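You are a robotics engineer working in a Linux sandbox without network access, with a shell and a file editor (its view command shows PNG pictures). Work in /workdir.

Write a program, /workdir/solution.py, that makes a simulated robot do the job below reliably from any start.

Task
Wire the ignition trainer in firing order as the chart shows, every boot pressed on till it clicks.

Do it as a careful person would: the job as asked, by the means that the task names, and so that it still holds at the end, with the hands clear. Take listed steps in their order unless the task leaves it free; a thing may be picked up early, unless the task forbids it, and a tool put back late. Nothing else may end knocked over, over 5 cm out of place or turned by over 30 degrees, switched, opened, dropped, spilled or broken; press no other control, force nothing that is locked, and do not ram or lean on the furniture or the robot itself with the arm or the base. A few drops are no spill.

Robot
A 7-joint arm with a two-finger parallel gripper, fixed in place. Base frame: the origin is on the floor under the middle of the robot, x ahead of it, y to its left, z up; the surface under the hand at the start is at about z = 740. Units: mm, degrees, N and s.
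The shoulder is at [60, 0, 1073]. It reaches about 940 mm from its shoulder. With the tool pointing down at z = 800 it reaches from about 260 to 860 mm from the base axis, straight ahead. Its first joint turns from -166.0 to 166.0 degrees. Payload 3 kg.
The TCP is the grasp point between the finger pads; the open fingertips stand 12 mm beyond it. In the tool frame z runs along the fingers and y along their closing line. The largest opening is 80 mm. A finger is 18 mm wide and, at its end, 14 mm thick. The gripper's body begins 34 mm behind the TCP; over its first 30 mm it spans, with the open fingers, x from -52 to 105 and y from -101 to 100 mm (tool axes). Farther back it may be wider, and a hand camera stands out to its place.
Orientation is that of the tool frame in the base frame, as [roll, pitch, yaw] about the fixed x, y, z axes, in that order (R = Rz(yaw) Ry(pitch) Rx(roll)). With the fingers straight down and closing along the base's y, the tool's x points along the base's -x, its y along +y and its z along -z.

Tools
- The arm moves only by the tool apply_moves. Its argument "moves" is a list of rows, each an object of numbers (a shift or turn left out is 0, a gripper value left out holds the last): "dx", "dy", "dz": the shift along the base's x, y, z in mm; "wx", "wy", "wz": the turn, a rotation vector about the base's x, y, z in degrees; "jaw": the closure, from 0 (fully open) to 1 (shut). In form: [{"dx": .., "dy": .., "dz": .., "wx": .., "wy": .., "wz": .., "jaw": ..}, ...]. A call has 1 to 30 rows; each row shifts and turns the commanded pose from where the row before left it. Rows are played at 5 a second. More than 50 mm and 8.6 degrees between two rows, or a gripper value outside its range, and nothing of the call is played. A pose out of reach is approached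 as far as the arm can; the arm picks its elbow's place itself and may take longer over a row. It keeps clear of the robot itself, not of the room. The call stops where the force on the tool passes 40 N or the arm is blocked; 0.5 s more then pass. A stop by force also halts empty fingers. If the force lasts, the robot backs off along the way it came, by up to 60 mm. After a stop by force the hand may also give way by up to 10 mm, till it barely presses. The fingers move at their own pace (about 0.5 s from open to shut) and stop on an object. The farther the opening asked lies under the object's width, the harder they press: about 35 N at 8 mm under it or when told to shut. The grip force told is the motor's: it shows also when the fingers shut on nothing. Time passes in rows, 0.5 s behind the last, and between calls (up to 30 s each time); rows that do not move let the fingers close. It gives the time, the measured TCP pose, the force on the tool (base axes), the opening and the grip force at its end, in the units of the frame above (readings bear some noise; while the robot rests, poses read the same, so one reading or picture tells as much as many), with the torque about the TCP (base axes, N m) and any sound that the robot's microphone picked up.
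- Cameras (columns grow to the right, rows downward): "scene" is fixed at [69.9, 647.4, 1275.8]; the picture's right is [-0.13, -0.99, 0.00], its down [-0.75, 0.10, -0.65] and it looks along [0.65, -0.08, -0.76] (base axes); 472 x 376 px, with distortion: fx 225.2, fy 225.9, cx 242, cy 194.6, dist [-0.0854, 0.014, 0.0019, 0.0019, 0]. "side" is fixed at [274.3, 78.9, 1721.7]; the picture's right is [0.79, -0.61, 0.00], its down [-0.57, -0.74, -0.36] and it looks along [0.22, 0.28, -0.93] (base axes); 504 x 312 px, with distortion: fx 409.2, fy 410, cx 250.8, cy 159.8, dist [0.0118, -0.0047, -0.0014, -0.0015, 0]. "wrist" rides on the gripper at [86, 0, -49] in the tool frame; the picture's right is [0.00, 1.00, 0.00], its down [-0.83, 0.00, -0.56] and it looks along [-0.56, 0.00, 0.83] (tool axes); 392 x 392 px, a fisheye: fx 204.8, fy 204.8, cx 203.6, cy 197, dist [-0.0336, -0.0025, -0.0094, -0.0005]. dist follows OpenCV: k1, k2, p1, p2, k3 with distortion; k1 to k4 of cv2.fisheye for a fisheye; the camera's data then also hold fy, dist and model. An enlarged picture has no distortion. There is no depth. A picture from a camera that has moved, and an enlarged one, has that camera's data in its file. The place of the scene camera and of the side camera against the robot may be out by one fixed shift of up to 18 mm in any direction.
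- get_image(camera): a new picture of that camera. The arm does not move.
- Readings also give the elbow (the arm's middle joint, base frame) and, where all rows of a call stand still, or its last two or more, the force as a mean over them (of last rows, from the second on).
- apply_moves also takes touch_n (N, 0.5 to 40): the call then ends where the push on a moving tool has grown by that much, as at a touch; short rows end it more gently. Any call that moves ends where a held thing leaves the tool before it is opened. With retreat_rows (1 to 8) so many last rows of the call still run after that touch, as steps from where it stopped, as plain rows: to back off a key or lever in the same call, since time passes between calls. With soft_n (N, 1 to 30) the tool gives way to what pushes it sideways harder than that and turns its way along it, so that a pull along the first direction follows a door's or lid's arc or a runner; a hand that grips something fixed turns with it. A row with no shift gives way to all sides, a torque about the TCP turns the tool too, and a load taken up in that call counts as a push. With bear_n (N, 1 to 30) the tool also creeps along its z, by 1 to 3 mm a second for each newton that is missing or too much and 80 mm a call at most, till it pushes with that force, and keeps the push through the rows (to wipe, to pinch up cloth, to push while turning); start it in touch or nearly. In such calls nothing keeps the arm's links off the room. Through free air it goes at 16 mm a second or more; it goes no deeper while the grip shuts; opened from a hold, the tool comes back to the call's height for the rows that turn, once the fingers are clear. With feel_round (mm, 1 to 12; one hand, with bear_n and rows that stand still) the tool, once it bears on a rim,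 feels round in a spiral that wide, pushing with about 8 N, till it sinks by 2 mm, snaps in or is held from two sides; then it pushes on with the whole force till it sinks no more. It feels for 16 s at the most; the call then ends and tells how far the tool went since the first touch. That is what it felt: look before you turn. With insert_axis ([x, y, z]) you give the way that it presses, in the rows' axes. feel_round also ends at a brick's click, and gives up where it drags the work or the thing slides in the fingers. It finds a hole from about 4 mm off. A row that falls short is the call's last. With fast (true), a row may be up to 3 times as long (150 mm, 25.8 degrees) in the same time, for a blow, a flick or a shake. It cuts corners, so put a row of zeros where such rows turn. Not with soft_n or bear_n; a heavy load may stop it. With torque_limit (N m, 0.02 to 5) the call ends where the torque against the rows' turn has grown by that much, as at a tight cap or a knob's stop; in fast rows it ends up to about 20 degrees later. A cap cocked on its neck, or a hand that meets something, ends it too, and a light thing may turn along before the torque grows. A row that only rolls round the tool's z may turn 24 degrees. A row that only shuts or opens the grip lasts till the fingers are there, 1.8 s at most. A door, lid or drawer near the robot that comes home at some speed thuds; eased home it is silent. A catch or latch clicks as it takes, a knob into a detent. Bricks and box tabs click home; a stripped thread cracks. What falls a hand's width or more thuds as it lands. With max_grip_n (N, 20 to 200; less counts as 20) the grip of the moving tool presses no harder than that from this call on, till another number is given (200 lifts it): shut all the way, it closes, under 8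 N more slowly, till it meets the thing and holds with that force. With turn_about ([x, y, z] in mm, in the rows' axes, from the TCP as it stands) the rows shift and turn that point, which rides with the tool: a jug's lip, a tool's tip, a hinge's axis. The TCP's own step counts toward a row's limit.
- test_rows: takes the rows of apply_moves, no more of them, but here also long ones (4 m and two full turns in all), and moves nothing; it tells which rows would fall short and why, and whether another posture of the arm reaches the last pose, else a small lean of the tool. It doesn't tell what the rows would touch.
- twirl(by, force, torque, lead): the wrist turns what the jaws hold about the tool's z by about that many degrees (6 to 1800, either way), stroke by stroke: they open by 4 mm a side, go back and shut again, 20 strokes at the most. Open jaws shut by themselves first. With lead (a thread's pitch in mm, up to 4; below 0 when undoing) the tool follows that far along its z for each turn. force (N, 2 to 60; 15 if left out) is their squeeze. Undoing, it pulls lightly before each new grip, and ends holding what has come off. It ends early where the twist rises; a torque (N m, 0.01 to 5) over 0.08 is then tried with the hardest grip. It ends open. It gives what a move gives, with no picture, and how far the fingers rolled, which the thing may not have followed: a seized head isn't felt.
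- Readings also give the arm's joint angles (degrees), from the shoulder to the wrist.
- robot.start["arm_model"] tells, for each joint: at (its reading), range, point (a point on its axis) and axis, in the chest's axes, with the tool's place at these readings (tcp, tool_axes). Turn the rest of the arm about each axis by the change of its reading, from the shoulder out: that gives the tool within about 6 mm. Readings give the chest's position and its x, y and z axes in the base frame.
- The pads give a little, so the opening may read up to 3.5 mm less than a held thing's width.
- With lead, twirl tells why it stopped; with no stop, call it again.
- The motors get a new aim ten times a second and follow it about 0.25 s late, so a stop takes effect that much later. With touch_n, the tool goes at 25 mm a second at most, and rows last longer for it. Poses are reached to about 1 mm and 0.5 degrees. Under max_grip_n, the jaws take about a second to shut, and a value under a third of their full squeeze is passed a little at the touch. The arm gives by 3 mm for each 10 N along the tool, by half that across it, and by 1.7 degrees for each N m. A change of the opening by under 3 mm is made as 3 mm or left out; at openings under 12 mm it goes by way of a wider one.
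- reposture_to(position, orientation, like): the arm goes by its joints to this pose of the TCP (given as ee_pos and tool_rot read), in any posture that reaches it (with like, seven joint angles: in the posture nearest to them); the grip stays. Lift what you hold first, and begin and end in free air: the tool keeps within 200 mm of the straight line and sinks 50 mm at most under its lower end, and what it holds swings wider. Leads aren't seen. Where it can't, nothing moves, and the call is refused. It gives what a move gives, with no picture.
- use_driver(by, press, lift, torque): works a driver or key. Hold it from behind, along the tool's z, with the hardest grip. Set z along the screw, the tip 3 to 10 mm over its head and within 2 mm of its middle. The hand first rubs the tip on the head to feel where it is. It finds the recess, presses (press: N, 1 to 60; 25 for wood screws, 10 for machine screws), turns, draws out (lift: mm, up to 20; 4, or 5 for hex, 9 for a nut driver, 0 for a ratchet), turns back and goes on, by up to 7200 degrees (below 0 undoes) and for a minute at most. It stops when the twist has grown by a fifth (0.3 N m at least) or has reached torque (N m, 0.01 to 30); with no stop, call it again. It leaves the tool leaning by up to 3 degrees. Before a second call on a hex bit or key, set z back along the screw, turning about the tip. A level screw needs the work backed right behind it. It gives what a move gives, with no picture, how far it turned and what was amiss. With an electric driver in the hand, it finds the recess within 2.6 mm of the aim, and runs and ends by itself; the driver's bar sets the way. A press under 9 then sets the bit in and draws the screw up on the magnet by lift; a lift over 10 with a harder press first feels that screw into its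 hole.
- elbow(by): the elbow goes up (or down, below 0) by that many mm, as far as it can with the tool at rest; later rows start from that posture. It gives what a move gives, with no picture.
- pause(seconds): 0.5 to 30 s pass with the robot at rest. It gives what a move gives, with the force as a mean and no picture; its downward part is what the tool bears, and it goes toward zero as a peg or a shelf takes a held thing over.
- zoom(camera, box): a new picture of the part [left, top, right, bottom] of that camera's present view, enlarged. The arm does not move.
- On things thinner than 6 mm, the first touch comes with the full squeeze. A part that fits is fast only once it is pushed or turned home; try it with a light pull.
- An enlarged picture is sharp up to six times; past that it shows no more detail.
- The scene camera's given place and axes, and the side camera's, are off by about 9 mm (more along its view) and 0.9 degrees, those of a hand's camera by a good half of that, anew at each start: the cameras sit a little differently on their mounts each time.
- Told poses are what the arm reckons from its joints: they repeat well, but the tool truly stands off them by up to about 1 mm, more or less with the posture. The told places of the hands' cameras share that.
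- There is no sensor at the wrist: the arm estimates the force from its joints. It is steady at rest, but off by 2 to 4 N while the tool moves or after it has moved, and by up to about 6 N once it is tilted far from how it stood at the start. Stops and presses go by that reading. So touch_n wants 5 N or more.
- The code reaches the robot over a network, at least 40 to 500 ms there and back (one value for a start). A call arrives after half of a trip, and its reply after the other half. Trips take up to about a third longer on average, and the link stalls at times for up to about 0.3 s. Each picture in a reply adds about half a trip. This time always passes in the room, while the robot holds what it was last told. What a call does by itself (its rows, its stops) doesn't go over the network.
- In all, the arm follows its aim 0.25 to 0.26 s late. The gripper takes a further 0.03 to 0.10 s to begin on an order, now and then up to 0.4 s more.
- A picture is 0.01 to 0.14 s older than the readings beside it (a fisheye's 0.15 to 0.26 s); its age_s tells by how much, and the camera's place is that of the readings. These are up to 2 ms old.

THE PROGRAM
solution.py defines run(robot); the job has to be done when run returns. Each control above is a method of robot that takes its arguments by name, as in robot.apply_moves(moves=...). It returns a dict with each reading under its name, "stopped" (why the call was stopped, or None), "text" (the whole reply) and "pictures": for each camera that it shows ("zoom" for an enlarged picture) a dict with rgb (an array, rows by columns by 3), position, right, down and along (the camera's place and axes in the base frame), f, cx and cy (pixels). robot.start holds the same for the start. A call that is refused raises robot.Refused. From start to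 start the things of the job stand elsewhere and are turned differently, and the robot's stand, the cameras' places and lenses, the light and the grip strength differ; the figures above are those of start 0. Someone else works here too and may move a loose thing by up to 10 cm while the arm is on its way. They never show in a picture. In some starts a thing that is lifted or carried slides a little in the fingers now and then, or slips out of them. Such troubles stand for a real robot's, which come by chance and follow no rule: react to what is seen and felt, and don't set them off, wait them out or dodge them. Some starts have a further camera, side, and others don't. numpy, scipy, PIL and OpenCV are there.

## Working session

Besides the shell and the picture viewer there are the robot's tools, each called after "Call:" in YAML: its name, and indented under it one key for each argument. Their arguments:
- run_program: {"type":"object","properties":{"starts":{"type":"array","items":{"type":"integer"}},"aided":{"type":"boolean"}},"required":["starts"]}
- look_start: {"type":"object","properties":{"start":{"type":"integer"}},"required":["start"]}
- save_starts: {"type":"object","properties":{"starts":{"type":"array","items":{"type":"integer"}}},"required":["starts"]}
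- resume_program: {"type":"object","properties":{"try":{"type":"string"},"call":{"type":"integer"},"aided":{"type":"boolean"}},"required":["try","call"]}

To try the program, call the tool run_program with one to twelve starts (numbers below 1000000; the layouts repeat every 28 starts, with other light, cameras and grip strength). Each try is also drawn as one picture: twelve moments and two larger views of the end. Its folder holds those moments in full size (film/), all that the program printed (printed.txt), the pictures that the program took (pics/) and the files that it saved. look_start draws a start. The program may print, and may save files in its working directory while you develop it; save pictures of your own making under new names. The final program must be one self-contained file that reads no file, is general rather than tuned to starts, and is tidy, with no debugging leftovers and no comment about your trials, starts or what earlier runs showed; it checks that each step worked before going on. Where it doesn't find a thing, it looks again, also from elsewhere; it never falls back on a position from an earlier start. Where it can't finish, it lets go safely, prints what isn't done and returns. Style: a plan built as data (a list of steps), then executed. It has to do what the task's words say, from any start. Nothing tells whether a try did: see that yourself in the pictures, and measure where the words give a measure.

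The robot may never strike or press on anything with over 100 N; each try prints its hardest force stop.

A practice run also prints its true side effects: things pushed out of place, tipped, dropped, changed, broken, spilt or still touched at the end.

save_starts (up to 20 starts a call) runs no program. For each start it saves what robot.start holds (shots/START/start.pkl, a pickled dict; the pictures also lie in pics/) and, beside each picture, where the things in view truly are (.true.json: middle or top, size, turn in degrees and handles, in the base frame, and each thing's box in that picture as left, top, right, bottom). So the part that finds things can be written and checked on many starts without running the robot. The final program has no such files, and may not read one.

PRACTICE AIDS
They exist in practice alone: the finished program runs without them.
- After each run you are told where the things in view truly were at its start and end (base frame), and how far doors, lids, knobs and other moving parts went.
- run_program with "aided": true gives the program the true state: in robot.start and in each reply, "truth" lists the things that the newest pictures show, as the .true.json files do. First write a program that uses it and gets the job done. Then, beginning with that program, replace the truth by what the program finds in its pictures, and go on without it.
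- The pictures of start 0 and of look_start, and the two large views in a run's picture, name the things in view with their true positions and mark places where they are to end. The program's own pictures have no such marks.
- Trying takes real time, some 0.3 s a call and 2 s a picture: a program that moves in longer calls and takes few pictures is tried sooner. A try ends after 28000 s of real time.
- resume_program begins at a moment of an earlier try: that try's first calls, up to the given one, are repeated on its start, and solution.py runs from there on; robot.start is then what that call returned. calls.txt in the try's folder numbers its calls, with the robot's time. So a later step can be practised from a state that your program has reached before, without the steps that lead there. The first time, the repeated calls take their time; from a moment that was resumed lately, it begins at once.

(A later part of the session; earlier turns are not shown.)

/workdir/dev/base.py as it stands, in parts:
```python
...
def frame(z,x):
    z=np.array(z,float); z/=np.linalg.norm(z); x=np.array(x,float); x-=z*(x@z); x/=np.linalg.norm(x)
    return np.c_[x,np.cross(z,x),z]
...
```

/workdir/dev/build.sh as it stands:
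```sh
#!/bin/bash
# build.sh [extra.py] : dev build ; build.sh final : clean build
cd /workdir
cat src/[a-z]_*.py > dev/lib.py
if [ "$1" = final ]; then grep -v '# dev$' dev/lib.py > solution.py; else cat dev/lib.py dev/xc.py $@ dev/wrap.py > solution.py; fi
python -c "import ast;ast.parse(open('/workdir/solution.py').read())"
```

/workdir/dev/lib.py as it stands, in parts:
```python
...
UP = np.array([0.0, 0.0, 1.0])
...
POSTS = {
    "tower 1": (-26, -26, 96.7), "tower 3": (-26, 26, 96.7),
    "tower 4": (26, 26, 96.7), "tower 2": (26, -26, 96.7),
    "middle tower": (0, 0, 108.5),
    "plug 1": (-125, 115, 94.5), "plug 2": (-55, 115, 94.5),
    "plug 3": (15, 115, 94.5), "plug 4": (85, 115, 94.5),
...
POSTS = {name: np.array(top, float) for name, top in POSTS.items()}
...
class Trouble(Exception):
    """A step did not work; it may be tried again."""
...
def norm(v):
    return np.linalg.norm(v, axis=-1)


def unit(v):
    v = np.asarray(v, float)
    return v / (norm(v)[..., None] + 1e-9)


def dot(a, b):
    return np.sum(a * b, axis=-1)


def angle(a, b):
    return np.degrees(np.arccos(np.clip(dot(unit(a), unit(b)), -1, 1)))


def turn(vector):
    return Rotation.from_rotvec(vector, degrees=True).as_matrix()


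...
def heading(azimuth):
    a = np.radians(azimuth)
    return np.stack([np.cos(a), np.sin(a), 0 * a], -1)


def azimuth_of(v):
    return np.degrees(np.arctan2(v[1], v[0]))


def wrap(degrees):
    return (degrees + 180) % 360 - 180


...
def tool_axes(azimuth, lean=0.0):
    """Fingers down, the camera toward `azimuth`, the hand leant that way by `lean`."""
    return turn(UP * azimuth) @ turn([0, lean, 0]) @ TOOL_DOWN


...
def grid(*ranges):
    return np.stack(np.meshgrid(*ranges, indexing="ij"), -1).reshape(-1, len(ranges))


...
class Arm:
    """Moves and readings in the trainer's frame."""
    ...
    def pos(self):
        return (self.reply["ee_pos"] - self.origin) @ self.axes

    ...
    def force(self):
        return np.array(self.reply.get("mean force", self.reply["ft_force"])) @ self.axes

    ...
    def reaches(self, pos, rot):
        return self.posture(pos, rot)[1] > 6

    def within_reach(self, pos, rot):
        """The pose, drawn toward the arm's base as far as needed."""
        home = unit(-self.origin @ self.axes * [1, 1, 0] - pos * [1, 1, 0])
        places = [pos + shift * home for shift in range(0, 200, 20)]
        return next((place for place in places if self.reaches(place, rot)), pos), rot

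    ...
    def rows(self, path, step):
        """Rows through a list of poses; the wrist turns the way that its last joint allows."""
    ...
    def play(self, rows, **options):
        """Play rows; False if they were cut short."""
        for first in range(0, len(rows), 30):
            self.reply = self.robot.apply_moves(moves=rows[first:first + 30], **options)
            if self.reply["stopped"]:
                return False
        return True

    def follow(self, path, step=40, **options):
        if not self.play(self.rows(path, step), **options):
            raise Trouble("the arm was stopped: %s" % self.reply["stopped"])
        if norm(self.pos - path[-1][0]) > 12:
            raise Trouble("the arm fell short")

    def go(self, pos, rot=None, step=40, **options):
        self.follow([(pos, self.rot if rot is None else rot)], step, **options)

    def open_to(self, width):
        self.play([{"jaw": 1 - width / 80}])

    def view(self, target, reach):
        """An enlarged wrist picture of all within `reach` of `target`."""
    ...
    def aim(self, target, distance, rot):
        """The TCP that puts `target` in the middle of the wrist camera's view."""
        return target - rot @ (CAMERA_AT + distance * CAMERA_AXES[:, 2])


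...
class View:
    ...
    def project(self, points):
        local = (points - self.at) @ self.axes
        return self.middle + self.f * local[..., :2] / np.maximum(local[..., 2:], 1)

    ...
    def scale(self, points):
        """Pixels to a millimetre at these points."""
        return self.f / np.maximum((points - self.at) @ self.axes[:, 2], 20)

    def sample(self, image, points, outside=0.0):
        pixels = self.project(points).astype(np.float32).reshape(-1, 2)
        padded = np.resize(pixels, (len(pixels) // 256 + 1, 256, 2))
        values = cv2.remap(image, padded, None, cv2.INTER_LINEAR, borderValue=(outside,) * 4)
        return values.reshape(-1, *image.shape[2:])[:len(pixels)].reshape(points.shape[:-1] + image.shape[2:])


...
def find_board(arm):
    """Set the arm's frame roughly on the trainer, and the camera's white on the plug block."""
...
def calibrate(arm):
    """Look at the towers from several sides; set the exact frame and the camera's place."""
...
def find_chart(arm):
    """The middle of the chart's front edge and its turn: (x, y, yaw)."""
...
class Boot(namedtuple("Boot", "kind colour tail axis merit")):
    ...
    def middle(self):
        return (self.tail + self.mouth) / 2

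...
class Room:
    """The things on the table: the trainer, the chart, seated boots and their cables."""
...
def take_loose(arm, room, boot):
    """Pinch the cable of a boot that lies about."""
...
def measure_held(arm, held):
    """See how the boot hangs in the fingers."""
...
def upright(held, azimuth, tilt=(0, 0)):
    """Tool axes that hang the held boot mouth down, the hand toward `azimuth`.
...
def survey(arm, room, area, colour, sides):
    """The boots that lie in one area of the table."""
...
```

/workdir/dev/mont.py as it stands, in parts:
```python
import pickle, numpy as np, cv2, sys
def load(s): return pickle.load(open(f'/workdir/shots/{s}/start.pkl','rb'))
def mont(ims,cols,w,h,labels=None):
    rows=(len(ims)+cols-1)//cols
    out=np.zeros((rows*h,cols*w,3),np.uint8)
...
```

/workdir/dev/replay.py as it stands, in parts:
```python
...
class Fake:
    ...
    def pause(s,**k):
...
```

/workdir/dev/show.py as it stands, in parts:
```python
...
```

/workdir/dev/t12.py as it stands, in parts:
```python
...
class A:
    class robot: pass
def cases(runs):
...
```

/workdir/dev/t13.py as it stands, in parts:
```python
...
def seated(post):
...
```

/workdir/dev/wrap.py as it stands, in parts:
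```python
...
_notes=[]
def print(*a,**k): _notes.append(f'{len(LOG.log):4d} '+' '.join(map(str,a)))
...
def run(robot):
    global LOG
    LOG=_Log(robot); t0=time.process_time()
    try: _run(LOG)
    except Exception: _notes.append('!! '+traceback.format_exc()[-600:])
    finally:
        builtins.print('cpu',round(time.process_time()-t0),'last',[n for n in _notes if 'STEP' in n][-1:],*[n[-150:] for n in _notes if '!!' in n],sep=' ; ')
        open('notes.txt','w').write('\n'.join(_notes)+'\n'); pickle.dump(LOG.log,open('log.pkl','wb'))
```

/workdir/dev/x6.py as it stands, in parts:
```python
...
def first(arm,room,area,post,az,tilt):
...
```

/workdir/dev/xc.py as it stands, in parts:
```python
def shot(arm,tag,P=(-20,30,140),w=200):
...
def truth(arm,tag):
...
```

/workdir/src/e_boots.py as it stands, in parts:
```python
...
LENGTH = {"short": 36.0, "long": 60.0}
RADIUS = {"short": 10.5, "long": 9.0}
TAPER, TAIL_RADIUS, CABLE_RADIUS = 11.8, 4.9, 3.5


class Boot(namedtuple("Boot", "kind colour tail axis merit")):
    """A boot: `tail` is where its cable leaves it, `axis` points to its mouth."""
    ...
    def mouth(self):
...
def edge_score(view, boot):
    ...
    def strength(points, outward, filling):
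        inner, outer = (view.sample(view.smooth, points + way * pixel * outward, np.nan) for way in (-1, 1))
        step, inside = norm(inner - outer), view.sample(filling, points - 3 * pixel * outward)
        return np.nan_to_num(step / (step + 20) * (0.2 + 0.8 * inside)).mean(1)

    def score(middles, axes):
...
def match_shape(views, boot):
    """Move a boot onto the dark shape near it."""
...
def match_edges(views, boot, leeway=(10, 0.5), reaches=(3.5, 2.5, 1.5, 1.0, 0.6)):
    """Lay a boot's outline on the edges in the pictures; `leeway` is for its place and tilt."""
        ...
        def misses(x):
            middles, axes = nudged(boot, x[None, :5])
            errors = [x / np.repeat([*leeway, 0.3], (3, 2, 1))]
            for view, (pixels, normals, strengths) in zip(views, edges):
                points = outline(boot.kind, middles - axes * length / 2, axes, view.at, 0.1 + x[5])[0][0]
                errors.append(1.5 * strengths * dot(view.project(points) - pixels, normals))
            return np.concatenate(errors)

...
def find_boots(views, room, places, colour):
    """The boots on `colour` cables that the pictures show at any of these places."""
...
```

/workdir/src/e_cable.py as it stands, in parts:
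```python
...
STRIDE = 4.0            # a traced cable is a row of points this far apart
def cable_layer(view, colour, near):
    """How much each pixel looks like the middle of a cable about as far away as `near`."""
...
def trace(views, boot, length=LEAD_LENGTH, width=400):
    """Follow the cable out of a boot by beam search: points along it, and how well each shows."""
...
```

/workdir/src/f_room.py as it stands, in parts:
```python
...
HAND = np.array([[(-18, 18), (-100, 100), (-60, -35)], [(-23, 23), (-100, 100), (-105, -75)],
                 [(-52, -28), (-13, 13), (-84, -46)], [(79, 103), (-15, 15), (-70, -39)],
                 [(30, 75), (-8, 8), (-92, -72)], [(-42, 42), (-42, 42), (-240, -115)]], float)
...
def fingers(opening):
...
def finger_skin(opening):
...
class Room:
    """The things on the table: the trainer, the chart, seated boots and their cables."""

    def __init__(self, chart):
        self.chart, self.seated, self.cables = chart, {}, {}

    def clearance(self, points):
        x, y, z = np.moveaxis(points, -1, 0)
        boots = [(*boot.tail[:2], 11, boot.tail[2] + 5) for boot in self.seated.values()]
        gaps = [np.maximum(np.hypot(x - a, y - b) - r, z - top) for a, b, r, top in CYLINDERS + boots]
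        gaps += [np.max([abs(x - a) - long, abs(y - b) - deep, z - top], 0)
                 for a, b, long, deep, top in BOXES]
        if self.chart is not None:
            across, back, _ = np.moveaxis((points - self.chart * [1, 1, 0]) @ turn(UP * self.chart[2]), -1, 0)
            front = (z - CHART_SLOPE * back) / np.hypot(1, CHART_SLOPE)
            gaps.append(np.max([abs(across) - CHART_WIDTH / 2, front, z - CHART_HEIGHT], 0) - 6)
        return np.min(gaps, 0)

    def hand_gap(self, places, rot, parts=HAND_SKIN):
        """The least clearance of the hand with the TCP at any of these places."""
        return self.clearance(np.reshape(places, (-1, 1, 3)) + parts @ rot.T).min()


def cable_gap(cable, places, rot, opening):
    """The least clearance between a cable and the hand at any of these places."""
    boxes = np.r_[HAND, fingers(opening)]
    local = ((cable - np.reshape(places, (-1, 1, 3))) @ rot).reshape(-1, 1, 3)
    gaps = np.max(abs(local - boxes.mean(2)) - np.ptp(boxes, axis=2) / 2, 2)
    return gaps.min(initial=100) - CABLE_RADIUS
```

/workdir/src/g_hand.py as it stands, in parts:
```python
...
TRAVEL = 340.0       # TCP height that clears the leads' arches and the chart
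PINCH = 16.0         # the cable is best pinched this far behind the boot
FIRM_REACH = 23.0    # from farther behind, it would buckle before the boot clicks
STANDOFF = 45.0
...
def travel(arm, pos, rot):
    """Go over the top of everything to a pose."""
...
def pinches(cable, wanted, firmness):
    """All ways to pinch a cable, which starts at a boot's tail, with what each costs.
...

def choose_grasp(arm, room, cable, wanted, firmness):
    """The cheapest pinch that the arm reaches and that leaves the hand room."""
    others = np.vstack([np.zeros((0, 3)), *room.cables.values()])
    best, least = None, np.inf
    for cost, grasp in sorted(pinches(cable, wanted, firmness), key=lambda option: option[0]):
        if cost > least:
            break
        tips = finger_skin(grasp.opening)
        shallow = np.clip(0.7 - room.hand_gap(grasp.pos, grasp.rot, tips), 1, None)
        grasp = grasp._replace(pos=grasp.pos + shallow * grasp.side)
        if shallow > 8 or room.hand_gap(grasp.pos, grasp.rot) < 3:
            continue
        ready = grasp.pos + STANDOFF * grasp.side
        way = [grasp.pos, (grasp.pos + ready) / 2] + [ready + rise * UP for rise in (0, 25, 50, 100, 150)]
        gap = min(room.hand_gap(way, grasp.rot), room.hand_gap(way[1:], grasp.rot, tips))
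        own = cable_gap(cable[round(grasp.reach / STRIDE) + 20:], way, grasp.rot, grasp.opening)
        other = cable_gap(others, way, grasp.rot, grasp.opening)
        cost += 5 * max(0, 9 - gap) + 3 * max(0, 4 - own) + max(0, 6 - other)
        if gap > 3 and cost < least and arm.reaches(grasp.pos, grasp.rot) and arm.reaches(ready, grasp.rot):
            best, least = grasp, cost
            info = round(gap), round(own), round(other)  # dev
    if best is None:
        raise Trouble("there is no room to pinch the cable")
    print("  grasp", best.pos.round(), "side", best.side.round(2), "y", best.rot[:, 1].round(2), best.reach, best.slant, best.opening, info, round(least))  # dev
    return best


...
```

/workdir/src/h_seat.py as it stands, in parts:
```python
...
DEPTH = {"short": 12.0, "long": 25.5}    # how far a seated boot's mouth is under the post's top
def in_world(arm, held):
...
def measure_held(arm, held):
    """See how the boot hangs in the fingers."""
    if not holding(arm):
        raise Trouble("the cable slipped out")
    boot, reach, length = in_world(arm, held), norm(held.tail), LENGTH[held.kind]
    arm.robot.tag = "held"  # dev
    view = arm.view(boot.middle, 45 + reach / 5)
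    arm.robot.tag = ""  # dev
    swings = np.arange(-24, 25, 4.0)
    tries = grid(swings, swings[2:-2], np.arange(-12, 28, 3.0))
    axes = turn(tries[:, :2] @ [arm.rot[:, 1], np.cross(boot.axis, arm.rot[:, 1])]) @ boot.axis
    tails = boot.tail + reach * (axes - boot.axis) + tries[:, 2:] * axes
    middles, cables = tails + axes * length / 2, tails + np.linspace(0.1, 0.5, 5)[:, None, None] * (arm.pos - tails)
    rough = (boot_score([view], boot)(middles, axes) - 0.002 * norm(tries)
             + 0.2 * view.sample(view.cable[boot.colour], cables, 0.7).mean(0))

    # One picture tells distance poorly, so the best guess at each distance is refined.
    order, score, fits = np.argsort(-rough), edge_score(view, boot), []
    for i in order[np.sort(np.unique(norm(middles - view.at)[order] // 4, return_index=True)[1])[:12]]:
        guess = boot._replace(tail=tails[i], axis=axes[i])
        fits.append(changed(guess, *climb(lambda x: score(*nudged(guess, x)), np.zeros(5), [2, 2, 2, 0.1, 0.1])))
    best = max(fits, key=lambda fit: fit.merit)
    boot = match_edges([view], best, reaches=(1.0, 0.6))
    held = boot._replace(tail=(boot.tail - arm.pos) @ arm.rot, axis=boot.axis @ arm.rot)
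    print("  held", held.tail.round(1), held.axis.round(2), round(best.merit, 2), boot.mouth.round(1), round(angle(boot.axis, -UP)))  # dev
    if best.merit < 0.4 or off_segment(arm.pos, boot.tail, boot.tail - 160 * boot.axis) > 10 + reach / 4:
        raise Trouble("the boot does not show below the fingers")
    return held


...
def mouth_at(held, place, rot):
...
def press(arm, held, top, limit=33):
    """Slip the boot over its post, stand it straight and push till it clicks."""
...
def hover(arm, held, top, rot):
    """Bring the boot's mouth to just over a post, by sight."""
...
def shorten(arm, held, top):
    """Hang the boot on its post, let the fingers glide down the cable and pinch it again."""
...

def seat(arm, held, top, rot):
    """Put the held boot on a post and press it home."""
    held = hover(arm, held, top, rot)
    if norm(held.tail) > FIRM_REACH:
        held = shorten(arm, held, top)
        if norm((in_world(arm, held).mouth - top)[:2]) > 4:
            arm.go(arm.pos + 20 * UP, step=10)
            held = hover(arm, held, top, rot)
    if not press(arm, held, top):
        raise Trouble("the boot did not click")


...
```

```bash
cd /workdir && cat > dev/x7.py <<'E'
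def pair(arm):
    T=[t for t in arm.robot.get_image(camera='scene').get('truth',[])+arm.robot.get_image(camera='wrist').get('truth',[]) if 'boot' in t['name']]
    C={t['name'][0]:((np.array(t['centre'])-arm.origin)@arm.axes,t['tilt']) for t in T if t['centre'][2]>800}
    return C
def run(robot):
    arm = Arm(robot); arm.open_to(80); find_board(arm); calibrate(arm); room = Room(find_chart(arm))
    for area,az in (('right',180),('left',360)):
        boot=min([b for b in survey(arm,room,area,'red',(-50,50)) if b.kind=='long'],key=lambda b:b.middle[1])
        held=take_loose(arm,room,boot); p0,r0=arm.pos,arm.rot
        place=np.array([p0[0]*.5,20,400.])
        arm.follow([(p0+100*UP,r0),(p0+300*UP,r0)],step=25)
        held=measure_held(arm,held)
        for tilt in [(0,-20),(0,-8),(0,0),(0,8),(8,8),(8,0),(8,-8),(0,-8),(-8,-8),(-8,0),(-8,8),(0,8),(0,0)]:
            arm.go(place,upright(held,az,tilt),step=25); robot.pause(seconds=2)
            C=pair(arm)
            if len(C)==2: d=C['s'][0]-C['l'][0]; print(area,tilt,'d-az',round(wrap(azimuth_of(d)-az)),'r',round(norm(d[:2])),'dz',round(d[2]),C['s'][1],C['l'][1])
            else: print(area,tilt,C)
        arm.follow([(p0+300*UP,r0),(p0+100*UP,r0),(p0+8*UP,r0)],step=20); arm.open_to(24); arm.go(p0+100*UP); shot(arm,'back',p0*[1,1,0])
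E
dev/build.sh dev/x7.py
```

```text
(no output)
```

Call:
run_program:
  starts: [0]
  aided: true

```text
start 0: the program ran to its end; ended at 236 s after 186 calls; force stops 0; side effects: none; picture: runs/030_start0/film.png
truly, at the start (base frame, mm): plug lead middle [172.0, 555.0, 745.0]; long boot middle [251.0, 469.0, 749.0], turned 66.0 degrees; short boot middle [281.0, 548.0, 751.0], turned -151.0 degrees; plug lead middle [622.0, 78.0, 745.0]; long boot middle [514.0, 123.0, 749.0], turned -157.0 degrees; short boot middle [578.0, 178.0, 751.0], turned 53.0 degrees; plug lead middle [257.0, 671.0, 745.0]; long boot middle [345.0, 593.0, 749.0], turned 72.0 degrees; short boot middle [366.0, 675.0, 751.0], turned -145.0 degrees; plug lead middle [736.0, 163.0, 745.0]; long boot middle [623.0, 195.0, 749.0], turned -150.0 degrees; short boot middle [680.0, 257.0, 751.0], turned 60.0 degrees; coil lead middle [349.0, 378.0, 804.0]; short boot middle [415.0, 250.0, 751.0], turned -144.0 degrees
truly, at the end (base frame, mm): plug lead middle [169.0, 537.0, 748.0]; long boot middle [246.0, 464.0, 750.0], turned 43.0 degrees; short boot middle [256.0, 489.0, 752.0], turned -6.0 degrees; plug lead middle [600.0, 77.0, 749.0]; long boot middle [505.0, 115.0, 750.0], turned -111.0 degrees; short boot middle [521.0, 137.0, 752.0], turned -80.0 degrees; plug lead middle [257.0, 671.0, 745.0]; long boot middle [345.0, 593.0, 749.0], turned 72.0 degrees; short boot middle [366.0, 675.0, 751.0], turned -145.0 degrees; plug lead middle [736.0, 163.0, 745.0]; long boot middle [623.0, 195.0, 749.0], turned -150.0 degrees; short boot middle [680.0, 257.0, 751.0], turned 60.0 degrees; coil lead middle [349.0, 378.0, 804.0]; short boot middle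 [415.0, 250.0, 751.0], turned -144.0 degrees
cpu ; 10 ; last ; []
```

```bash
cd /workdir && cat runs/030*/notes.txt | cut -c1-160; cd dev; python show.py 030 back 2 500
```

```text
   8 board [420. 450.   6.] 464.29018332873204 371.0607221656208 314.11833936233523 0.42247291847511576
  26 calibrated 24 0.4811917667531999 [ 3.56 -2.09 -2.8  -0.43  0.08  0.2 ] [464.8 366.7 740.2] -45.01048453895191
  29 chart [  6. 224.  -2.] 0.7932665021424847
  36   seen short [228.  74.  10.] [-0.95 -0.22  0.23] 0.69
  36   seen long [ 207. -138.    9.] [-1.   -0.02  0.04] 0.69
  36   seen short [213. -54.  10.] [-1.   -0.02  0.06] 0.68
  36   seen long [233. -10.   9.] [-0.99 -0.15  0.06] 0.66
  36   grasp [ 253. -137.   16.] side [0. 0. 1.] y [-0.02  1.    0.  ] 16.0 45 24 (11, 96, 96) 13
  44   close [ 206.4 -138.     8. ] [-1.   -0.02  0.01] 0.7
  44   grasp [ 252. -137.   16.] side [0. 0. 1.] y [-0.02  1.    0.  ] 16.0 45 24 (11, 96, 96) 13
  49   pinched 5.7 [0.  0.4 0.4] [ 0.6 -0.7  4. ]
  52   held [ 5.4 -0.2 17.4] [ 0.77 -0.09  0.63] 0.65 [ 177.1 -144.2  313.1] 96
  56 right (0, -20) d-az 166 r 77 dz -81 24 21
  60 right (0, -8) d-az 148 r 67 dz -62 21 11
  64 right (0, 0) d-az 106 r 62 dz -56 20 7
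  68 right (0, 8) d-az 70 r 63 dz -59 20 8
  72 right (8, 8) d-az 68 r 63 dz -51 17 3
  76 right (8, 0) d-az 74 r 53 dz -45 18 4
  80 right (8, -8) d-az -179 r 61 dz -59 24 11
  84 right (0, -8) d-az 149 r 66 dz -63 21 11
  88 right (-8, -8) d-az 124 r 72 dz -73 23 16
  92 right (-8, 0) d-az 95 r 70 dz -69 22 14
  96 right (-8, 8) d-az 68 r 73 dz -72 22 16
 100 right (0, 8) d-az 67 r 74 dz -63 19 9
 104 right (0, 0) d-az 91 r 62 dz -56 20 8
 115   seen short [-289.  148.   10.] [0.91 0.4  0.05] 0.72
 115   seen long [-246.   76.    8.] [0.91 0.42 0.  ] 0.7
 115   seen long [-225.  -80.    8.] [0.95 0.32 0.04] 0.69
 115   seen short [-259.   -3.   10.] [0.95 0.29 0.07] 0.68
 115   grasp [-269.  -94.   16.] side [0. 0. 1.] y [ 0.32 -0.95  0.  ] 16.0 45 24 (11, 96, 96) 13
 123   close [-224.1  -79.7    8.6] [ 0.95  0.32 -0.01] 0.61
 123   grasp [-268.  -95.   16.] side [0. 0. 1.] y [ 0.32 -0.95 -0.  ] 16.0 45 24 (11, 96, 96) 13
 128   pinched 5.4 [-0.1 -0.1  0.7] [-1.1 -1.   0.5]
 131   held [ 5.   0.2 18.2] [0.79 0.09 0.61] 0.6 [-193.7  -75.7  313.4] 97
 135 left (0, -20) d-az -166 r 76 dz -80 23 20
 139 left (0, -8) d-az -146 r 65 dz -62 21 10
 143 left (0, 0) d-az -94 r 61 dz -56 20 6
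 147 left (0, 8) d-az -70 r 64 dz -61 20 9
 151 left (8, 8) d-az -69 r 72 dz -73 22 16
 155 left (8, 0) d-az -88 r 71 dz -70 22 14
 159 left (8, -8) d-az -119 r 71 dz -72 22 15
 163 left (0, -8) d-az -143 r 65 dz -62 21 10
 167 left (-8, -8) d-az 163 r 62 dz -59 21 9
 171 left (-8, 0) d-az 91 r 57 dz -53 20 8
 175 left (-8, 8) d-az 64 r 61 dz -58 21 15
 179 left (0, 8) d-az 63 r 59 dz -49 18 16
 183 left (0, 0) d-az 68 r 53 dz -45 17 10
2
```

View /workdir/view/a.png

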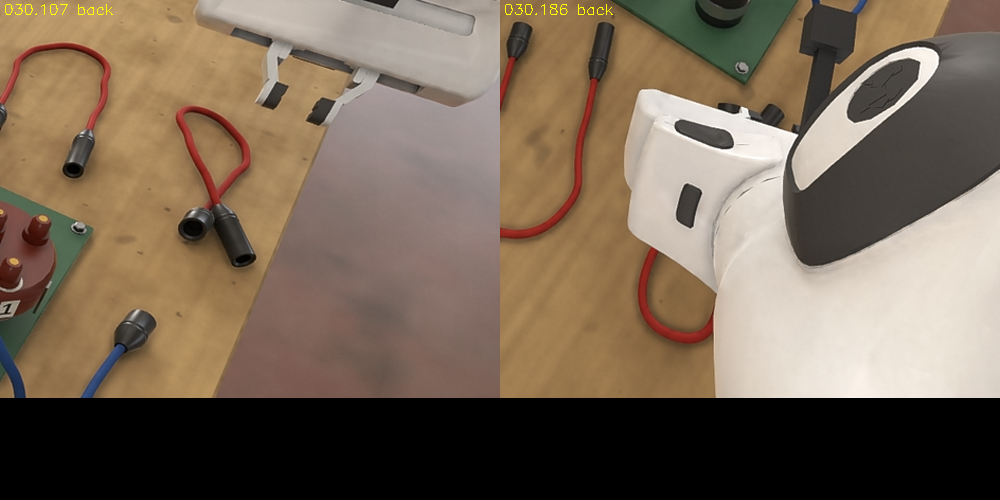

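```bash
cd /workdir && python - <<'E'
import re
p='src/e_boots.py'; s=open(p).read()
s=s.replace("""        step, inside = norm(inner - outer), view.sample(filling, points - 3 * pixel * outward)
        return np.nan_to_num(step / (step + 20) * (0.2 + 0.8 * inside)).mean(1)
""","""        inside, outside = (view.sample(filling, points + way * pixel * outward) for way in (-3, 3))
        step = norm(inner - outer)
        return np.nan_to_num(step / (step + 20) * (0.2 + 0.8 * inside) * (1 - OUTW * outside)).mean(1)
""")
s=s.replace('TAPER, TAIL_RADIUS','OUTW=0.5; PRI=0.002\nTAPER, TAIL_RADIUS',1)
open(p,'w').write(s)
p='src/h_seat.py'; s=open(p).read()
s=s.replace("key=lambda fit: fit.merit)\n    boot = match_edges","key=lambda fit: fit.merit - PRI * angle(fit.axis, boot.axis))\n    boot = match_edges")
open(p,'w').write(s)
E
dev/build.sh; cd dev; cat > t19.py <<'E'
from t12 import *
C=list(cases('027,028,029'))
print(len(C))
def ev():
    E=[];bad=[]
    for n,v,post,kind,c,tilt,d in C:
        a=A(); a.pos,a.rot,a.opening=v.hand; a.view=lambda *x:v
        ax=turn([0,50,0])@UP; reach=norm(d)-LENGTH[kind]/2
        try:
            with contextlib.redirect_stdout(io.StringIO()): h=lib.measure_held(a,Boot(kind,'blue' if 'mid' in post else 'red',reach*ax,ax,0))
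        except Trouble as e: bad.append((n[:3],v.i)); continue
        b=in_world(a,h); e=(b.middle-c)@v.axes; E.append([np.sign(e[2])*norm(e),angle(b.axis,-UP)-tilt])
        if norm(e)>2.4 or abs(E[-1][1])>5: bad.append((n[:3],v.i,*np.round(E[-1],1).tolist()))
    E=np.array(E); print(E.mean(0),np.sqrt((E**2).mean(0)),bad)
if __name__=='__main__':
  for lib.OUTW,lib.PRI in ((0,0),(0.5,0),(0.5,0.002),(0,0.002)):
    print(lib.OUTW,lib.PRI); ev()
E
time python t19.py
```

```text
63
0 0
[ 1.13 -0.21] [1.78 2.01] [('027', 97, 2.5, 2.5), ('027', 100, 3.7, 0.6), ('027', 103, 2.6, -0.6), ('027', 164, 4.9, -7.4), ('027', 250), ('027', 253), ('028', 97, 2.9, 4.1), ('028', 100, 2.8, -1.7), ('028', 103, 3.0, -1.9), ('029', 104, 4.0, 1.8), ('029', 271, -2.5, 2.2), ('029', 274, -3.0, 4.3), ('029', 383, 3.9, -4.3), ('029', 387, 3.1, -5.3), ('029', 390)]
0.5 0
[1.18 0.03] [1.82 2.31] [('027', 100, 3.6, 0.5), ('027', 103, 2.8, -0.5), ('027', 164, 5.0, -7.5), ('027', 250), ('027', 253), ('028', 97, 2.8, 4.0), ('028', 100, 2.6, -2.2), ('028', 103, 3.0, -1.8), ('028', 211, -1.3, 9.9), ('029', 104, 4.0, 1.8), ('029', 204, 3.1, 2.9), ('029', 274, -2.9, 4.1), ('029', 383, 4.9, 0.6), ('029', 387, 3.1, -5.4), ('029', 390)]
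0.5 0.002
[ 1.17 -0.07] [1.7  1.75] [('027', 100, 3.6, 0.5), ('027', 103, 2.8, -0.5), ('027', 250), ('027', 253), ('028', 97, 2.8, 4.0), ('028', 100, 2.6, -2.2), ('028', 103, 3.0, -1.8), ('029', 104, 4.0, 1.8), ('029', 204, 3.1, 2.9), ('029', 274, -2.9, 4.1), ('029', 383, 4.1, -3.1), ('029', 387, 3.1, -5.4), ('029', 390)]
0 0.002
[ 1.08 -0.11] [1.69 1.77] [('027', 97, 2.5, 2.5), ('027', 100, 3.7, 0.6), ('027', 103, 2.6, -0.6), ('027', 250), ('027', 253), ('028', 97, 2.7, 3.8), ('028', 100, 2.6, -2.2), ('028', 103, 2.9, -1.9), ('029', 104, 4.0, 1.8), ('029', 271, -2.5, 2.2), ('029', 274, -3.0, 4.3), ('029', 383, 3.9, -4.3), ('029', 387, 3.1, -5.3), ('029', 390)]
real	1m34.468s
user	1m34.418s
sys	0m0.768s
```

```bash
cd /workdir && python - <<'E'
p='src/e_boots.py'; s=open(p).read()
s=s.replace("errors.append(1.5 * strengths * dot(view.project(points) - pixels, normals))","errors.append(1.5 * strengths * (dot(view.project(points) - pixels, normals) - GLARE))")
s=s.replace('OUTW=0.5; PRI=0.002\n','OUTW=0.5; PRI=0.002; GLARE=0.3\n',1)
open(p,'w').write(s)
E
dev/build.sh; cd dev; cat > t20.py <<'E'
from t12 import *
C=list(cases('027,028,029')); F=[]
me=lib.match_edges
def keep(views,b,**k): keep.b=b; return me(views,b,**k)
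lib.match_edges=keep
for n,v,post,kind,c,tilt,d in C:
    a=A(); a.pos,a.rot,a.opening=v.hand; a.view=lambda *x:v
    ax=turn([0,50,0])@UP; reach=norm(d)-LENGTH[kind]/2
    try:
        with contextlib.redirect_stdout(io.StringIO()): h=lib.measure_held(a,Boot(kind,'blue' if 'mid' in post else 'red',reach*ax,ax,0))
    except Trouble as e: continue
    F.append((v,keep.b,c,tilt,'long' if kind=='long' else 'far' if reach>40 else 'near'))
for lib.GLARE in (0,.2,.35,.5):
    R={}
    for v,b,c,tilt,g in F:
        b=me([v],b,reaches=(1.0,.6)); e=(b.middle-c); r=unit(c-v.at); R.setdefault(g,[]).append([dot(e,r),norm(e-dot(e,r)*r),angle(b.axis,-UP)-tilt])
    print(lib.GLARE,*[f'{g} {np.mean(x,0)} {np.std(x,0)}' for g,x in R.items()],sep='\n   ')
E
python t20.py
```

```text
0
   long [0.32 0.72 0.05] [0.72 0.31 1.3 ]
   far [2.09 0.51 0.53] [0.96 0.3  1.76]
   near [ 0.79  0.66 -0.79] [1.18 0.27 2.  ]
0.2
   long [0.16 0.72 0.02] [0.7  0.31 1.25]
   far [1.44 0.51 0.53] [1.01 0.29 1.73]
   near [ 0.48  0.65 -0.81] [1.17 0.28 1.98]
0.35
   long [0.01 0.71 0.03] [0.71 0.31 1.26]
   far [0.96 0.52 0.56] [1.25 0.29 1.71]
   near [ 0.24  0.65 -0.72] [1.11 0.27 1.93]
0.5
   long [-0.14  0.71  0.02] [0.7  0.31 1.23]
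   far [0.52 0.51 0.56] [1.25 0.28 1.66]
   near [-0.03  0.65 -0.71] [1.11 0.29 1.87]
```

```bash
cd /workdir && python - <<'E'
p='src/e_boots.py'; s=open(p).read()
s=s.replace('OUTW=0.5; PRI=0.002; GLARE=0.3\n','')
s=s.replace('(1 - OUTW * outside)','(1 - 0.5 * outside)')
s=s.replace("TAPER, TAIL_RADIUS, CABLE_RADIUS = 11.8, 4.9, 3.5\n","TAPER, TAIL_RADIUS, CABLE_RADIUS = 11.8, 4.9, 3.5\nGLARE = 0.4     # pixels by which a bright background eats into a dark outline\n")
open(p,'w').write(s)
p='src/h_seat.py'; s=open(p).read()
s=s.replace("PRI *","0.002 *")
open(p,'w').write(s)

p='src/e_cable.py'; s=open(p).read()
s=s.rstrip('\n')+'''


def clutter(views, cable):
    """Points around the start of a cable at which all pictures show some other cable."""
    steps = np.arange(-150, 151, 5.0)
    points = cable[0] + grid(steps, steps, steps)
    points = points[points[:, 2] > 1]
    for view in views:
        layer = np.maximum(*(cable_layer(view, colour, cable[0]) for colour in view.cable))
        cv2.polylines(layer, [view.project(cable).astype(np.int32)], False, 0, int(12 * view.scale(cable[0])))
        points = points[view.sample(layer, points) > 0.45]
    return points


'''
open(p,'w').write(s)

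p='src/f_room.py'; s=open(p).read()
s=s.replace('"""The things on the table: the trainer, the chart, seated boots and their cables."""','"""The things on the table: the trainer, the chart and the seated boots."""')
s=s.replace("self.chart, self.seated, self.cables = chart, {}, {}","self.chart, self.seated = chart, {}")
s=s[:s.index("def cable_gap")]+'''def cable_gap(cable, places, rot, boxes):
    """The least clearance between a cable and parts of the hand at any of these places."""
    local = ((cable - np.reshape(places, (-1, 1, 3))) @ rot).reshape(-1, 1, 3)
    gaps = np.max(abs(local - boxes.mean(2)) - np.ptp(boxes, axis=2) / 2, 2)
    return gaps.min(initial=100) - CABLE_RADIUS


'''
open(p,'w').write(s)

p='src/g_hand.py'; s=open(p).read()
s=s[:s.index("def choose_grasp")]+'''def choose_grasp(arm, room, cable, others, wanted, firmness):
    """The cheapest pinch that the arm reaches and that leaves the hand room."""
    best, least = None, np.inf
    for cost, grasp in sorted(pinches(cable, wanted, firmness), key=lambda option: option[0]):
        if cost > least:
            break
        tips, jaws = finger_skin(grasp.opening), fingers(grasp.opening)
        shallow = np.clip(0.7 - room.hand_gap(grasp.pos, grasp.rot, tips), 1, None)
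        grasp = grasp._replace(pos=grasp.pos + shallow * grasp.side)
        if shallow > 8 or room.hand_gap(grasp.pos, grasp.rot) < 3:
            continue
        ready = grasp.pos + STANDOFF * grasp.side
        way = [grasp.pos, (grasp.pos + ready) / 2] + [ready + rise * UP for rise in (0, 25, 50, 100, 150)]
        gap = min(room.hand_gap(way, grasp.rot), room.hand_gap(way[1:], grasp.rot, tips))
        own = cable_gap(cable[round(grasp.reach / STRIDE) + 20:], way, grasp.rot, np.r_[HAND, jaws])
        caught, pushed = (cable_gap(others, way, grasp.rot, boxes) for boxes in (jaws, HAND))
        cost += 5 * max(0, 9 - gap) + 3 * max(0, 4 - own) + 6 * max(0, -caught) + max(0, 4 - pushed)
        if gap > 3 and cost < least and arm.reaches(grasp.pos, grasp.rot) and arm.reaches(ready, grasp.rot):
            best, least = grasp, cost
            info = round(gap), round(own), round(caught), round(pushed), len(others)  # dev
    if best is None:
        raise Trouble("there is no room to pinch the cable")
    print("  grasp", best.pos.round(), "side", best.side.round(2), "y", best.rot[:, 1].round(2), best.reach, best.slant, best.opening, info, round(least))  # dev
    return best


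def holding(arm):
    return 3 < arm.opening < 9


def pinch(arm, boot, grasp):
    """Go in from the standoff and close; returns the boot as expected in the tool's frame."""
    arm.play(arm.rows([(grasp.pos, grasp.rot)], 4), touch_n=9)
    arm.open_to(0)
    print("  pinched", arm.opening, (arm.pos - grasp.pos).round(1), arm.force.round(1))  # dev
    if not holding(arm):
        raise Trouble("the fingers did not close on one cable")
    axis = turn([0, grasp.slant, 0]) @ UP
    return boot._replace(tail=grasp.reach * axis, axis=axis)


def look(arm, middle, reach, distance, azimuths, lean=0):
    """Pictures of a place from several sides."""
    arm.open_to(80)
    views = []
    for azimuth in azimuths:
        rot = tool_axes(azimuth, lean)
        travel(arm, *arm.within_reach(arm.aim(middle, distance, rot), rot))
        views.append(arm.view(middle, reach))
    return views


def take_loose(arm, room, boot, views):
    """Pinch the cable of a boot that lies about, after a last look that it is still there."""
    cable = trace(views, boot, 120)[0]
    print("  cable", cable[::4][:5].round().tolist())  # dev
    grasp = choose_grasp(arm, room, cable, clutter(views, cable), UP, 1)
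    arm.open_to(grasp.opening)
    travel(arm, grasp.pos + STANDOFF * grasp.side, grasp.rot)
    arm.robot.tag = "close"  # dev
    views = [arm.view(boot.middle, 60)]
    arm.robot.tag = ""  # dev
    seen = match_edges(views, match_shape(views, boot), leeway=(4, 0.2))
    print("  close", seen.middle.round(1), seen.axis.round(2), round(seen.merit, 2))  # dev
    if seen.merit < 0.3 or angle(seen.tail - views[0].at, boot.tail - views[0].at) > 3:
        raise Trouble("the %s boot is no longer where it was seen" % boot.kind)
    return pinch(arm, boot, grasp)


def take_hanging(arm, room, step, turned):
    """Pinch the free end of a lead whose other end is seated."""
    anchor, right = room.seated[step.partner], step.azimuth > 270
    azimuths = turned + np.array([395, 360, 325] if right else [145, 180, 215])
    arm.robot.tag = "arch"  # dev
    views = look(arm, anchor.tail + [20 if right else -20, -45, 10], 145, 290, azimuths, 12)
    arm.robot.tag = ""  # dev
    cable, showing = trace(views, anchor)
    cable = cable[::-1]
    boot = match_edges(views, match_shape(views, Boot(step.kind, step.colour, cable[0], unit(cable[0] - cable[3]), 0)))
    print("  arch", cable[0].round(), round(azimuth_of(cable[37] - cable[-1]) % 360), showing.mean().round(2), showing[-6:].round(1), boot.tail.round(), boot.axis.round(2), round(boot.merit, 2))  # dev
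    if showing.mean() < 0.7 or room.clearance(cable[:1]) < 0:
        raise Trouble("the lead could not be followed to its free end")
    grasp = choose_grasp(arm, room, cable, clutter(views, cable), heading(0 if right else 180), 0.25)
    arm.open_to(grasp.opening)
    travel(arm, grasp.pos + STANDOFF * grasp.side, grasp.rot)
    return pinch(arm, boot, grasp)


'''
s=s.replace("FIRM_REACH = 23.0","FIRM_REACH = 25.0")
open(p,'w').write(s)

p='src/h_seat.py'; s=open(p).read()
a=s.index("def seat(")
s=s[:a]+'''def seat(arm, held, top, azimuth, tilt):
    """Put the held boot on a post and press it home."""
    for _ in range(3):
        held = hover(arm, held, top, upright(held, azimuth, tilt))
        if norm(held.tail) > FIRM_REACH:
            held = shorten(arm, held, top)
        if norm((in_world(arm, held).middle - top)[:2]) < 9 and press(arm, held, top):
            return
        print("  missed"); shot(arm, "missed")  # dev
        arm.go(arm.pos + (DEPTH[held.kind] + 20) * UP, step=10)
        held = measure_held(arm, held)
    raise Trouble("the boot did not click")


def let_go(arm, distance):
    """Open a little and back the fingers off the cable."""
    arm.open_to(18)
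    back = -arm.rot[:, 2]
    arm.follow([(arm.pos + 30 * back, arm.rot)], step=10)
    arm.follow([arm.within_reach(arm.pos + (distance - 30) * back, arm.rot)], step=25)


'''
open(p,'w').write(s)
E
cat > src/i_job.py <<'E'
# ---------------------------------------------------------------- the job

# `partner` is the post at the lead's other end, `azimuth` the side from which the hand works.
# It works from the outside, so the inner plug of each pair comes first.
Step = namedtuple("Step", "post kind colour partner azimuth")

PLAN = [
    Step("plug 2", "long", "red", "tower 2", 170),
    Step("tower 2", "short", "red", "plug 2", 385),
    Step("plug 1", "long", "red", "tower 1", 150),
    Step("tower 1", "short", "red", "plug 1", 235),
    Step("plug 3", "long", "red", "tower 3", 395),
    Step("tower 3", "short", "red", "plug 3", 358),
    Step("middle tower", "short", "blue", "coil", 378),
    Step("plug 4", "long", "red", "tower 4", 395),
    Step("tower 4", "short", "red", "plug 4", 342),
]

CARRY = 400.0        # TCP height at which a dangling lead clears the arches
PATIENCE = 4         # so many setbacks are tried again

# Where loose boots are looked for: middle, half width, half depth and height.
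AREAS = {"left": ((-290, 30), 160, 260, 20), "right": ((250, 10), 160, 260, 20),
         "front": ((0, -120), 200, 80, 20), "trainer": ((-20, 40), 210, 200, 170)}


def survey(arm, room, area, colour, turned):
    """The boots that lie in one area, and the pictures that show them."""
    (x, y), wide, deep, high = AREAS[area]
    middle = np.array([x, y, 0.0])
    home = azimuth_of(-arm.origin @ arm.axes - middle) + turned
    arm.robot.tag = "survey"  # dev
    views = look(arm, middle, max(wide, deep), 450, home + np.array([-65, 0, 65]))
    arm.robot.tag = ""  # dev
    places = middle + grid(np.arange(-wide, wide, 4.0), np.arange(-deep, deep, 4.0), np.arange(10, high, 6.0))
    boots = [boot for boot in find_boots(views, room, places, colour) if boot.merit > 0.38]
    for b in boots: print("  seen", b.kind, b.middle.round(), b.axis.round(2), round(b.merit, 2))  # dev
    return boots, views


def find_loose(arm, room, step, setbacks):
    """A loose boot for this step. A lead from across the trainer arches toward the cap."""
    areas = ["left", "right"] if step.azimuth > 270 else ["right", "left"]
    areas = ["front", "trainer"] if step.colour == "blue" else ["trainer"] * (setbacks > 0) + areas
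    for area in areas:
        boots, views = survey(arm, room, area, step.colour, turning(setbacks))
        boots = [boot for boot in boots if boot.kind == step.kind]
        if boots:
            return boots[0], views
    raise Trouble("no loose %s boot was found" % step.kind)


def turning(setbacks):
    """After a setback, things are looked at from other sides."""
    return (0, -20, 20)[setbacks % 3]


def working_azimuth(arm, held, step, tilt, heights):
    """The azimuth nearest to the step's own at which the arm reaches the post."""
    top = POSTS[step.post]
    for azimuth in np.linspace(step.azimuth, 270, 25):
        if all(arm.reaches(*mouth_at(held, top + height * UP, upright(held, azimuth, tilt))) for height in heights):
            print("  azimuth", azimuth)  # dev
            return azimuth
    raise Trouble("the arm does not reach %s" % step.post)


def route(arm, room, held, step):
    """The way from where the boot was pinched to over its post, and how the hand stands there."""
    top, boot = POSTS[step.post], in_world(arm, held)
    if step.partner in room.seated or step.colour == "blue":
        azimuth = working_azimuth(arm, held, step, (0, 0), (0, 30))
        rot = upright(held, azimuth)
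        if boot.mouth[1] < -70:
            way = [(np.r_[arm.pos[0], -125, 110], arm.rot), (np.array([80, -100, 200.0]), tool_axes(360))]
        else:
            way = [(arm.pos + max(0, top[2] + 25 - boot.mouth[2]) * UP, arm.rot)]
        aside = 65 * heading(azimuth) * (step.colour == "blue")
        return way + [mouth_at(held, top + aside + 30 * UP, rot)], azimuth, (0, 0)
    hand = 1 if step.azimuth > 270 else -1
    tilt = (9 * hand, 9)
    azimuth = working_azimuth(arm, held, step, tilt, (-25, 120))
    away, aside, rot = (upright(held, azimuth, lean) for lean in ((3 * hand, -8), (10 * hand, 0), tilt))
    inward = np.r_[arm.pos[0], max(arm.pos[1], -60), 320]
    way = [(arm.pos + 100 * UP, arm.rot), (inward, arm.rot),
           (np.r_[arm.pos[0], 20, CARRY], away), (np.r_[top[:2], CARRY], aside)]
    return [arm.within_reach(*pose) for pose in way] + [mouth_at(held, top + 150 * UP, rot)], azimuth, tilt


def connect(arm, room, step, setbacks):
    """Take the boot, bring it to its post and seat it; put it back if that fails."""
    if step.partner in room.seated:
        held = take_hanging(arm, room, step, turning(setbacks))
    else:
        held = take_loose(arm, room, *find_loose(arm, room, step, setbacks))
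    shot(arm, "pinched")  # dev
    top, taken = POSTS[step.post], (arm.pos + 6 * UP, arm.rot)
    way, azimuth, tilt = route(arm, room, held, step)
    try:
        arm.follow(way, step=20)
        arm.robot.pause(seconds=1.5)
        truth(arm, "")  # dev
        seat(arm, measure_held(arm, held), top, azimuth, tilt)
    except Trouble:
        shot(arm, "trouble")  # dev
        if holding(arm):
            arm.play(arm.rows(way[::-1] + [taken], 20))
        raise
    shot(arm, "pressed " + step.post)  # dev
    room.seated[step.post] = Boot(step.kind, step.colour, top + (LENGTH[step.kind] - DEPTH[step.kind]) * UP, -UP, 1)
    let_go(arm, 50 if step.kind == "long" else 130)


def inspect(arm, room):
    """Look at the boots that clicked, and forget those that no longer sit on their posts."""
    arm.robot.tag = "inspect"  # dev
    views = look(arm, np.array([-20, 50, 110.0]), 135, 300, (200, 250, 290, 340), 5)
    arm.robot.tag = ""  # dev
    for post, boot in list(room.seated.items()):
        seen = match_edges(views, boot)
        print("  inspect", post, (seen.middle - boot.middle).round(1), round(angle(seen.axis, -UP)), round(seen.merit, 2))  # dev
        if seen.merit < 0.2 or norm(seen.middle - boot.middle) > 5:
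            del room.seated[post]


def wire(arm, room):
    """Work through the plan till every boot is seen on its post."""
    setbacks = 0
    while setbacks < PATIENCE:
        step = next((step for step in PLAN if step.post not in room.seated), None)
        try:
            if step is None:
                inspect(arm, room)
                if len(room.seated) == len(PLAN):
                    return
                setbacks += 1
            else:
                print("STEP", step.post)  # dev
                connect(arm, room, step, setbacks)
                travel(arm, *arm.within_reach(np.r_[arm.pos[:2], TRAVEL], arm.rot)); shot(arm, "done " + step.post); truth(arm, step.post)  # dev
        except Trouble as trouble:
            print("setback:", trouble)
            setbacks += 1
            let_go(arm, 60)
            inspect(arm, room)


def run(robot):
    arm = Arm(robot)
    arm.open_to(80)
    find_board(arm)
    calibrate(arm)
    room = Room(find_chart(arm))
    wire(arm, room)
    print("!! left", [step.post for step in PLAN if step.post not in room.seated])  # dev
E
python - <<'E'
p='/workdir/dev/wrap.py'; s=open(p).read()
s=s.replace("*[n[-150:] for n in _notes if '!!' in n]","*[n[-150:] for n in _notes if '!!' in n or 'setback' in n or 'missed' in n]")
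open(p,'w').write(s)
E
dev/build.sh
```

```text
(no output)
```

Call:
run_program:
  starts: [0]
  aided: true

```text
start 0: the program ran to its end; ended at 270 s after 169 calls; force stops 0; side effects: none; picture: runs/031_start0/film.png
truly, at the start (base frame, mm): plug lead middle [172.0, 555.0, 745.0]; long boot middle [251.0, 469.0, 749.0], turned 66.0 degrees; short boot middle [281.0, 548.0, 751.0], turned -151.0 degrees; plug lead middle [622.0, 78.0, 745.0]; long boot middle [514.0, 123.0, 749.0], turned -157.0 degrees; short boot middle [578.0, 178.0, 751.0], turned 53.0 degrees; plug lead middle [257.0, 671.0, 745.0]; long boot middle [345.0, 593.0, 749.0], turned 72.0 degrees; short boot middle [366.0, 675.0, 751.0], turned -145.0 degrees; plug lead middle [736.0, 163.0, 745.0]; long boot middle [623.0, 195.0, 749.0], turned -150.0 degrees; short boot middle [680.0, 257.0, 751.0], turned 60.0 degrees; coil lead middle [349.0, 378.0, 804.0]; short boot middle [415.0, 250.0, 751.0], turned -144.0 degrees
truly, at the end (base frame, mm): plug lead middle [172.0, 555.0, 745.0]; long boot middle [251.0, 469.0, 749.0], turned 66.0 degrees; short boot middle [281.0, 548.0, 751.0], turned -151.0 degrees; plug lead middle [622.0, 78.0, 745.0]; long boot middle [514.0, 123.0, 749.0], turned -135.0 degrees; short boot middle [578.0, 178.0, 751.0], turned 48.0 degrees; plug lead middle [257.0, 671.0, 745.0]; long boot middle [345.0, 593.0, 749.0], turned 72.0 degrees; short boot middle [366.0, 675.0, 751.0], turned -145.0 degrees; plug lead middle [736.0, 163.0, 745.0]; long boot middle [623.0, 195.0, 749.0], turned -150.0 degrees; short boot middle [680.0, 257.0, 751.0], turned 60.0 degrees; coil lead middle [349.0, 378.0, 804.0]; short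 boot middle [415.0, 250.0, 751.0], turned -144.0 degrees; chart middle [703.0, 590.0, 873.0], turned -47.0 degrees
cpu ; 38 ; last ; [' 127 STEP plug 2'] ;   39 setback: there is no room to pinch the cable ;   75 setback: there is no room to pinch the cable ;  111 setback: there is no room to pinch the cable ;  154 setback: the arm does not reach plug 2 ;  170 !! left ['plug 2', 'tower 2', 'plug 1', 'tower 1', 'plug 3', 'tower 3', 'middle tower', 'plug 4', 'tower 4']
```

```bash
cd /workdir && cat runs/031*/notes.txt | cut -c1-200
```

```text
   8 board [420. 450.   6.] 464.8526152676543 371.0903012022549 315.0825481453458 0.4169356734664352
  26 calibrated 24 0.4217057289574895 [ 3.41 -1.97 -2.98 -0.37  0.14  0.18] [464.8 366.7 740.2] -44.95180328201398
  29 chart [  7. 225.  -2.] 0.7977973115963063
  29 STEP plug 2
  39   seen short [229.  75.   9.] [-0.98 -0.16  0.06] 0.71
  39   seen long [ 206. -138.    9.] [-1.   -0.02  0.02] 0.71
  39   seen short [213. -54.  10.] [-1.   -0.02  0.09] 0.69
  39   seen long [233. -10.   8.] [-0.99 -0.14  0.02] 0.68
  39   cable [[238.0, -138.0, 8.0], [254.0, -137.0, 7.0], [270.0, -137.0, 6.0], [285.0, -139.0, 4.0], [301.0, -139.0, 3.0]]
  39 setback: there is no room to pinch the cable
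  55 STEP plug 2
  75   seen long [ 207. -138.    9.] [-1.   -0.02  0.02] 0.7
  75   seen short [229.  74.  10.] [-0.99 -0.12  0.03] 0.7
  75   seen short [213. -54.  10.] [-1.   -0.    0.03] 0.68
  75   seen long [233. -10.   9.] [-0.99 -0.14  0.02] 0.67
  75   cable [[238.0, -138.0, 7.0], [254.0, -137.0, 7.0], [270.0, -137.0, 6.0], [286.0, -139.0, 4.0], [302.0, -139.0, 3.0]]
  75 setback: there is no room to pinch the cable
  91 STEP plug 2
 111   seen short [230.  75.  10.] [-0.97 -0.21  0.13] 0.7
 111   seen long [ 207. -138.    9.] [-1.   -0.02  0.04] 0.68
 111   seen short [213. -54.  10.] [-1.   -0.01  0.04] 0.67
 111   seen long [233. -10.   9.] [-0.99 -0.15  0.05] 0.65
 111   cable [[238.0, -137.0, 8.0], [254.0, -137.0, 7.0], [270.0, -137.0, 6.0], [286.0, -138.0, 5.0], [302.0, -138.0, 4.0]]
 111 setback: there is no room to pinch the cable
 127 STEP plug 2
 147   seen short [230.  75.  10.] [-0.99 -0.15  0.05] 0.71
 147   seen long [ 207. -138.   10.] [-1.   -0.02  0.03] 0.7
 147   seen short [213. -54.  11.] [-1.   -0.02  0.08] 0.69
 147   seen long [233. -10.  10.] [-0.99 -0.14  0.03] 0.68
 147   cable [[238.0, -138.0, 9.0], [254.0, -137.0, 8.0], [270.0, -137.0, 7.0], [286.0, -139.0, 5.0], [302.0, -139.0, 4.0]]
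 147   grasp [ 255. -137.   15.] side [0.03 0.   1.  ] y [-0.02  1.    0.  ] 16.0 45 24 (9, 7, 10, -12, 134) 29
 151   close [ 207.3 -137.8   11. ] [-1.   -0.02 -0.03] 0.68
 153   pinched 5.7 [ 0.2  0.1 -0.3] [ 0.5 -2.3  3.6]
 154 setback: the arm does not reach plug 2
 170 !! left ['plug 2', 'tower 2', 'plug 1', 'tower 1', 'plug 3', 'tower 3', 'middle tower', 'plug 4', 'tower 4']
```

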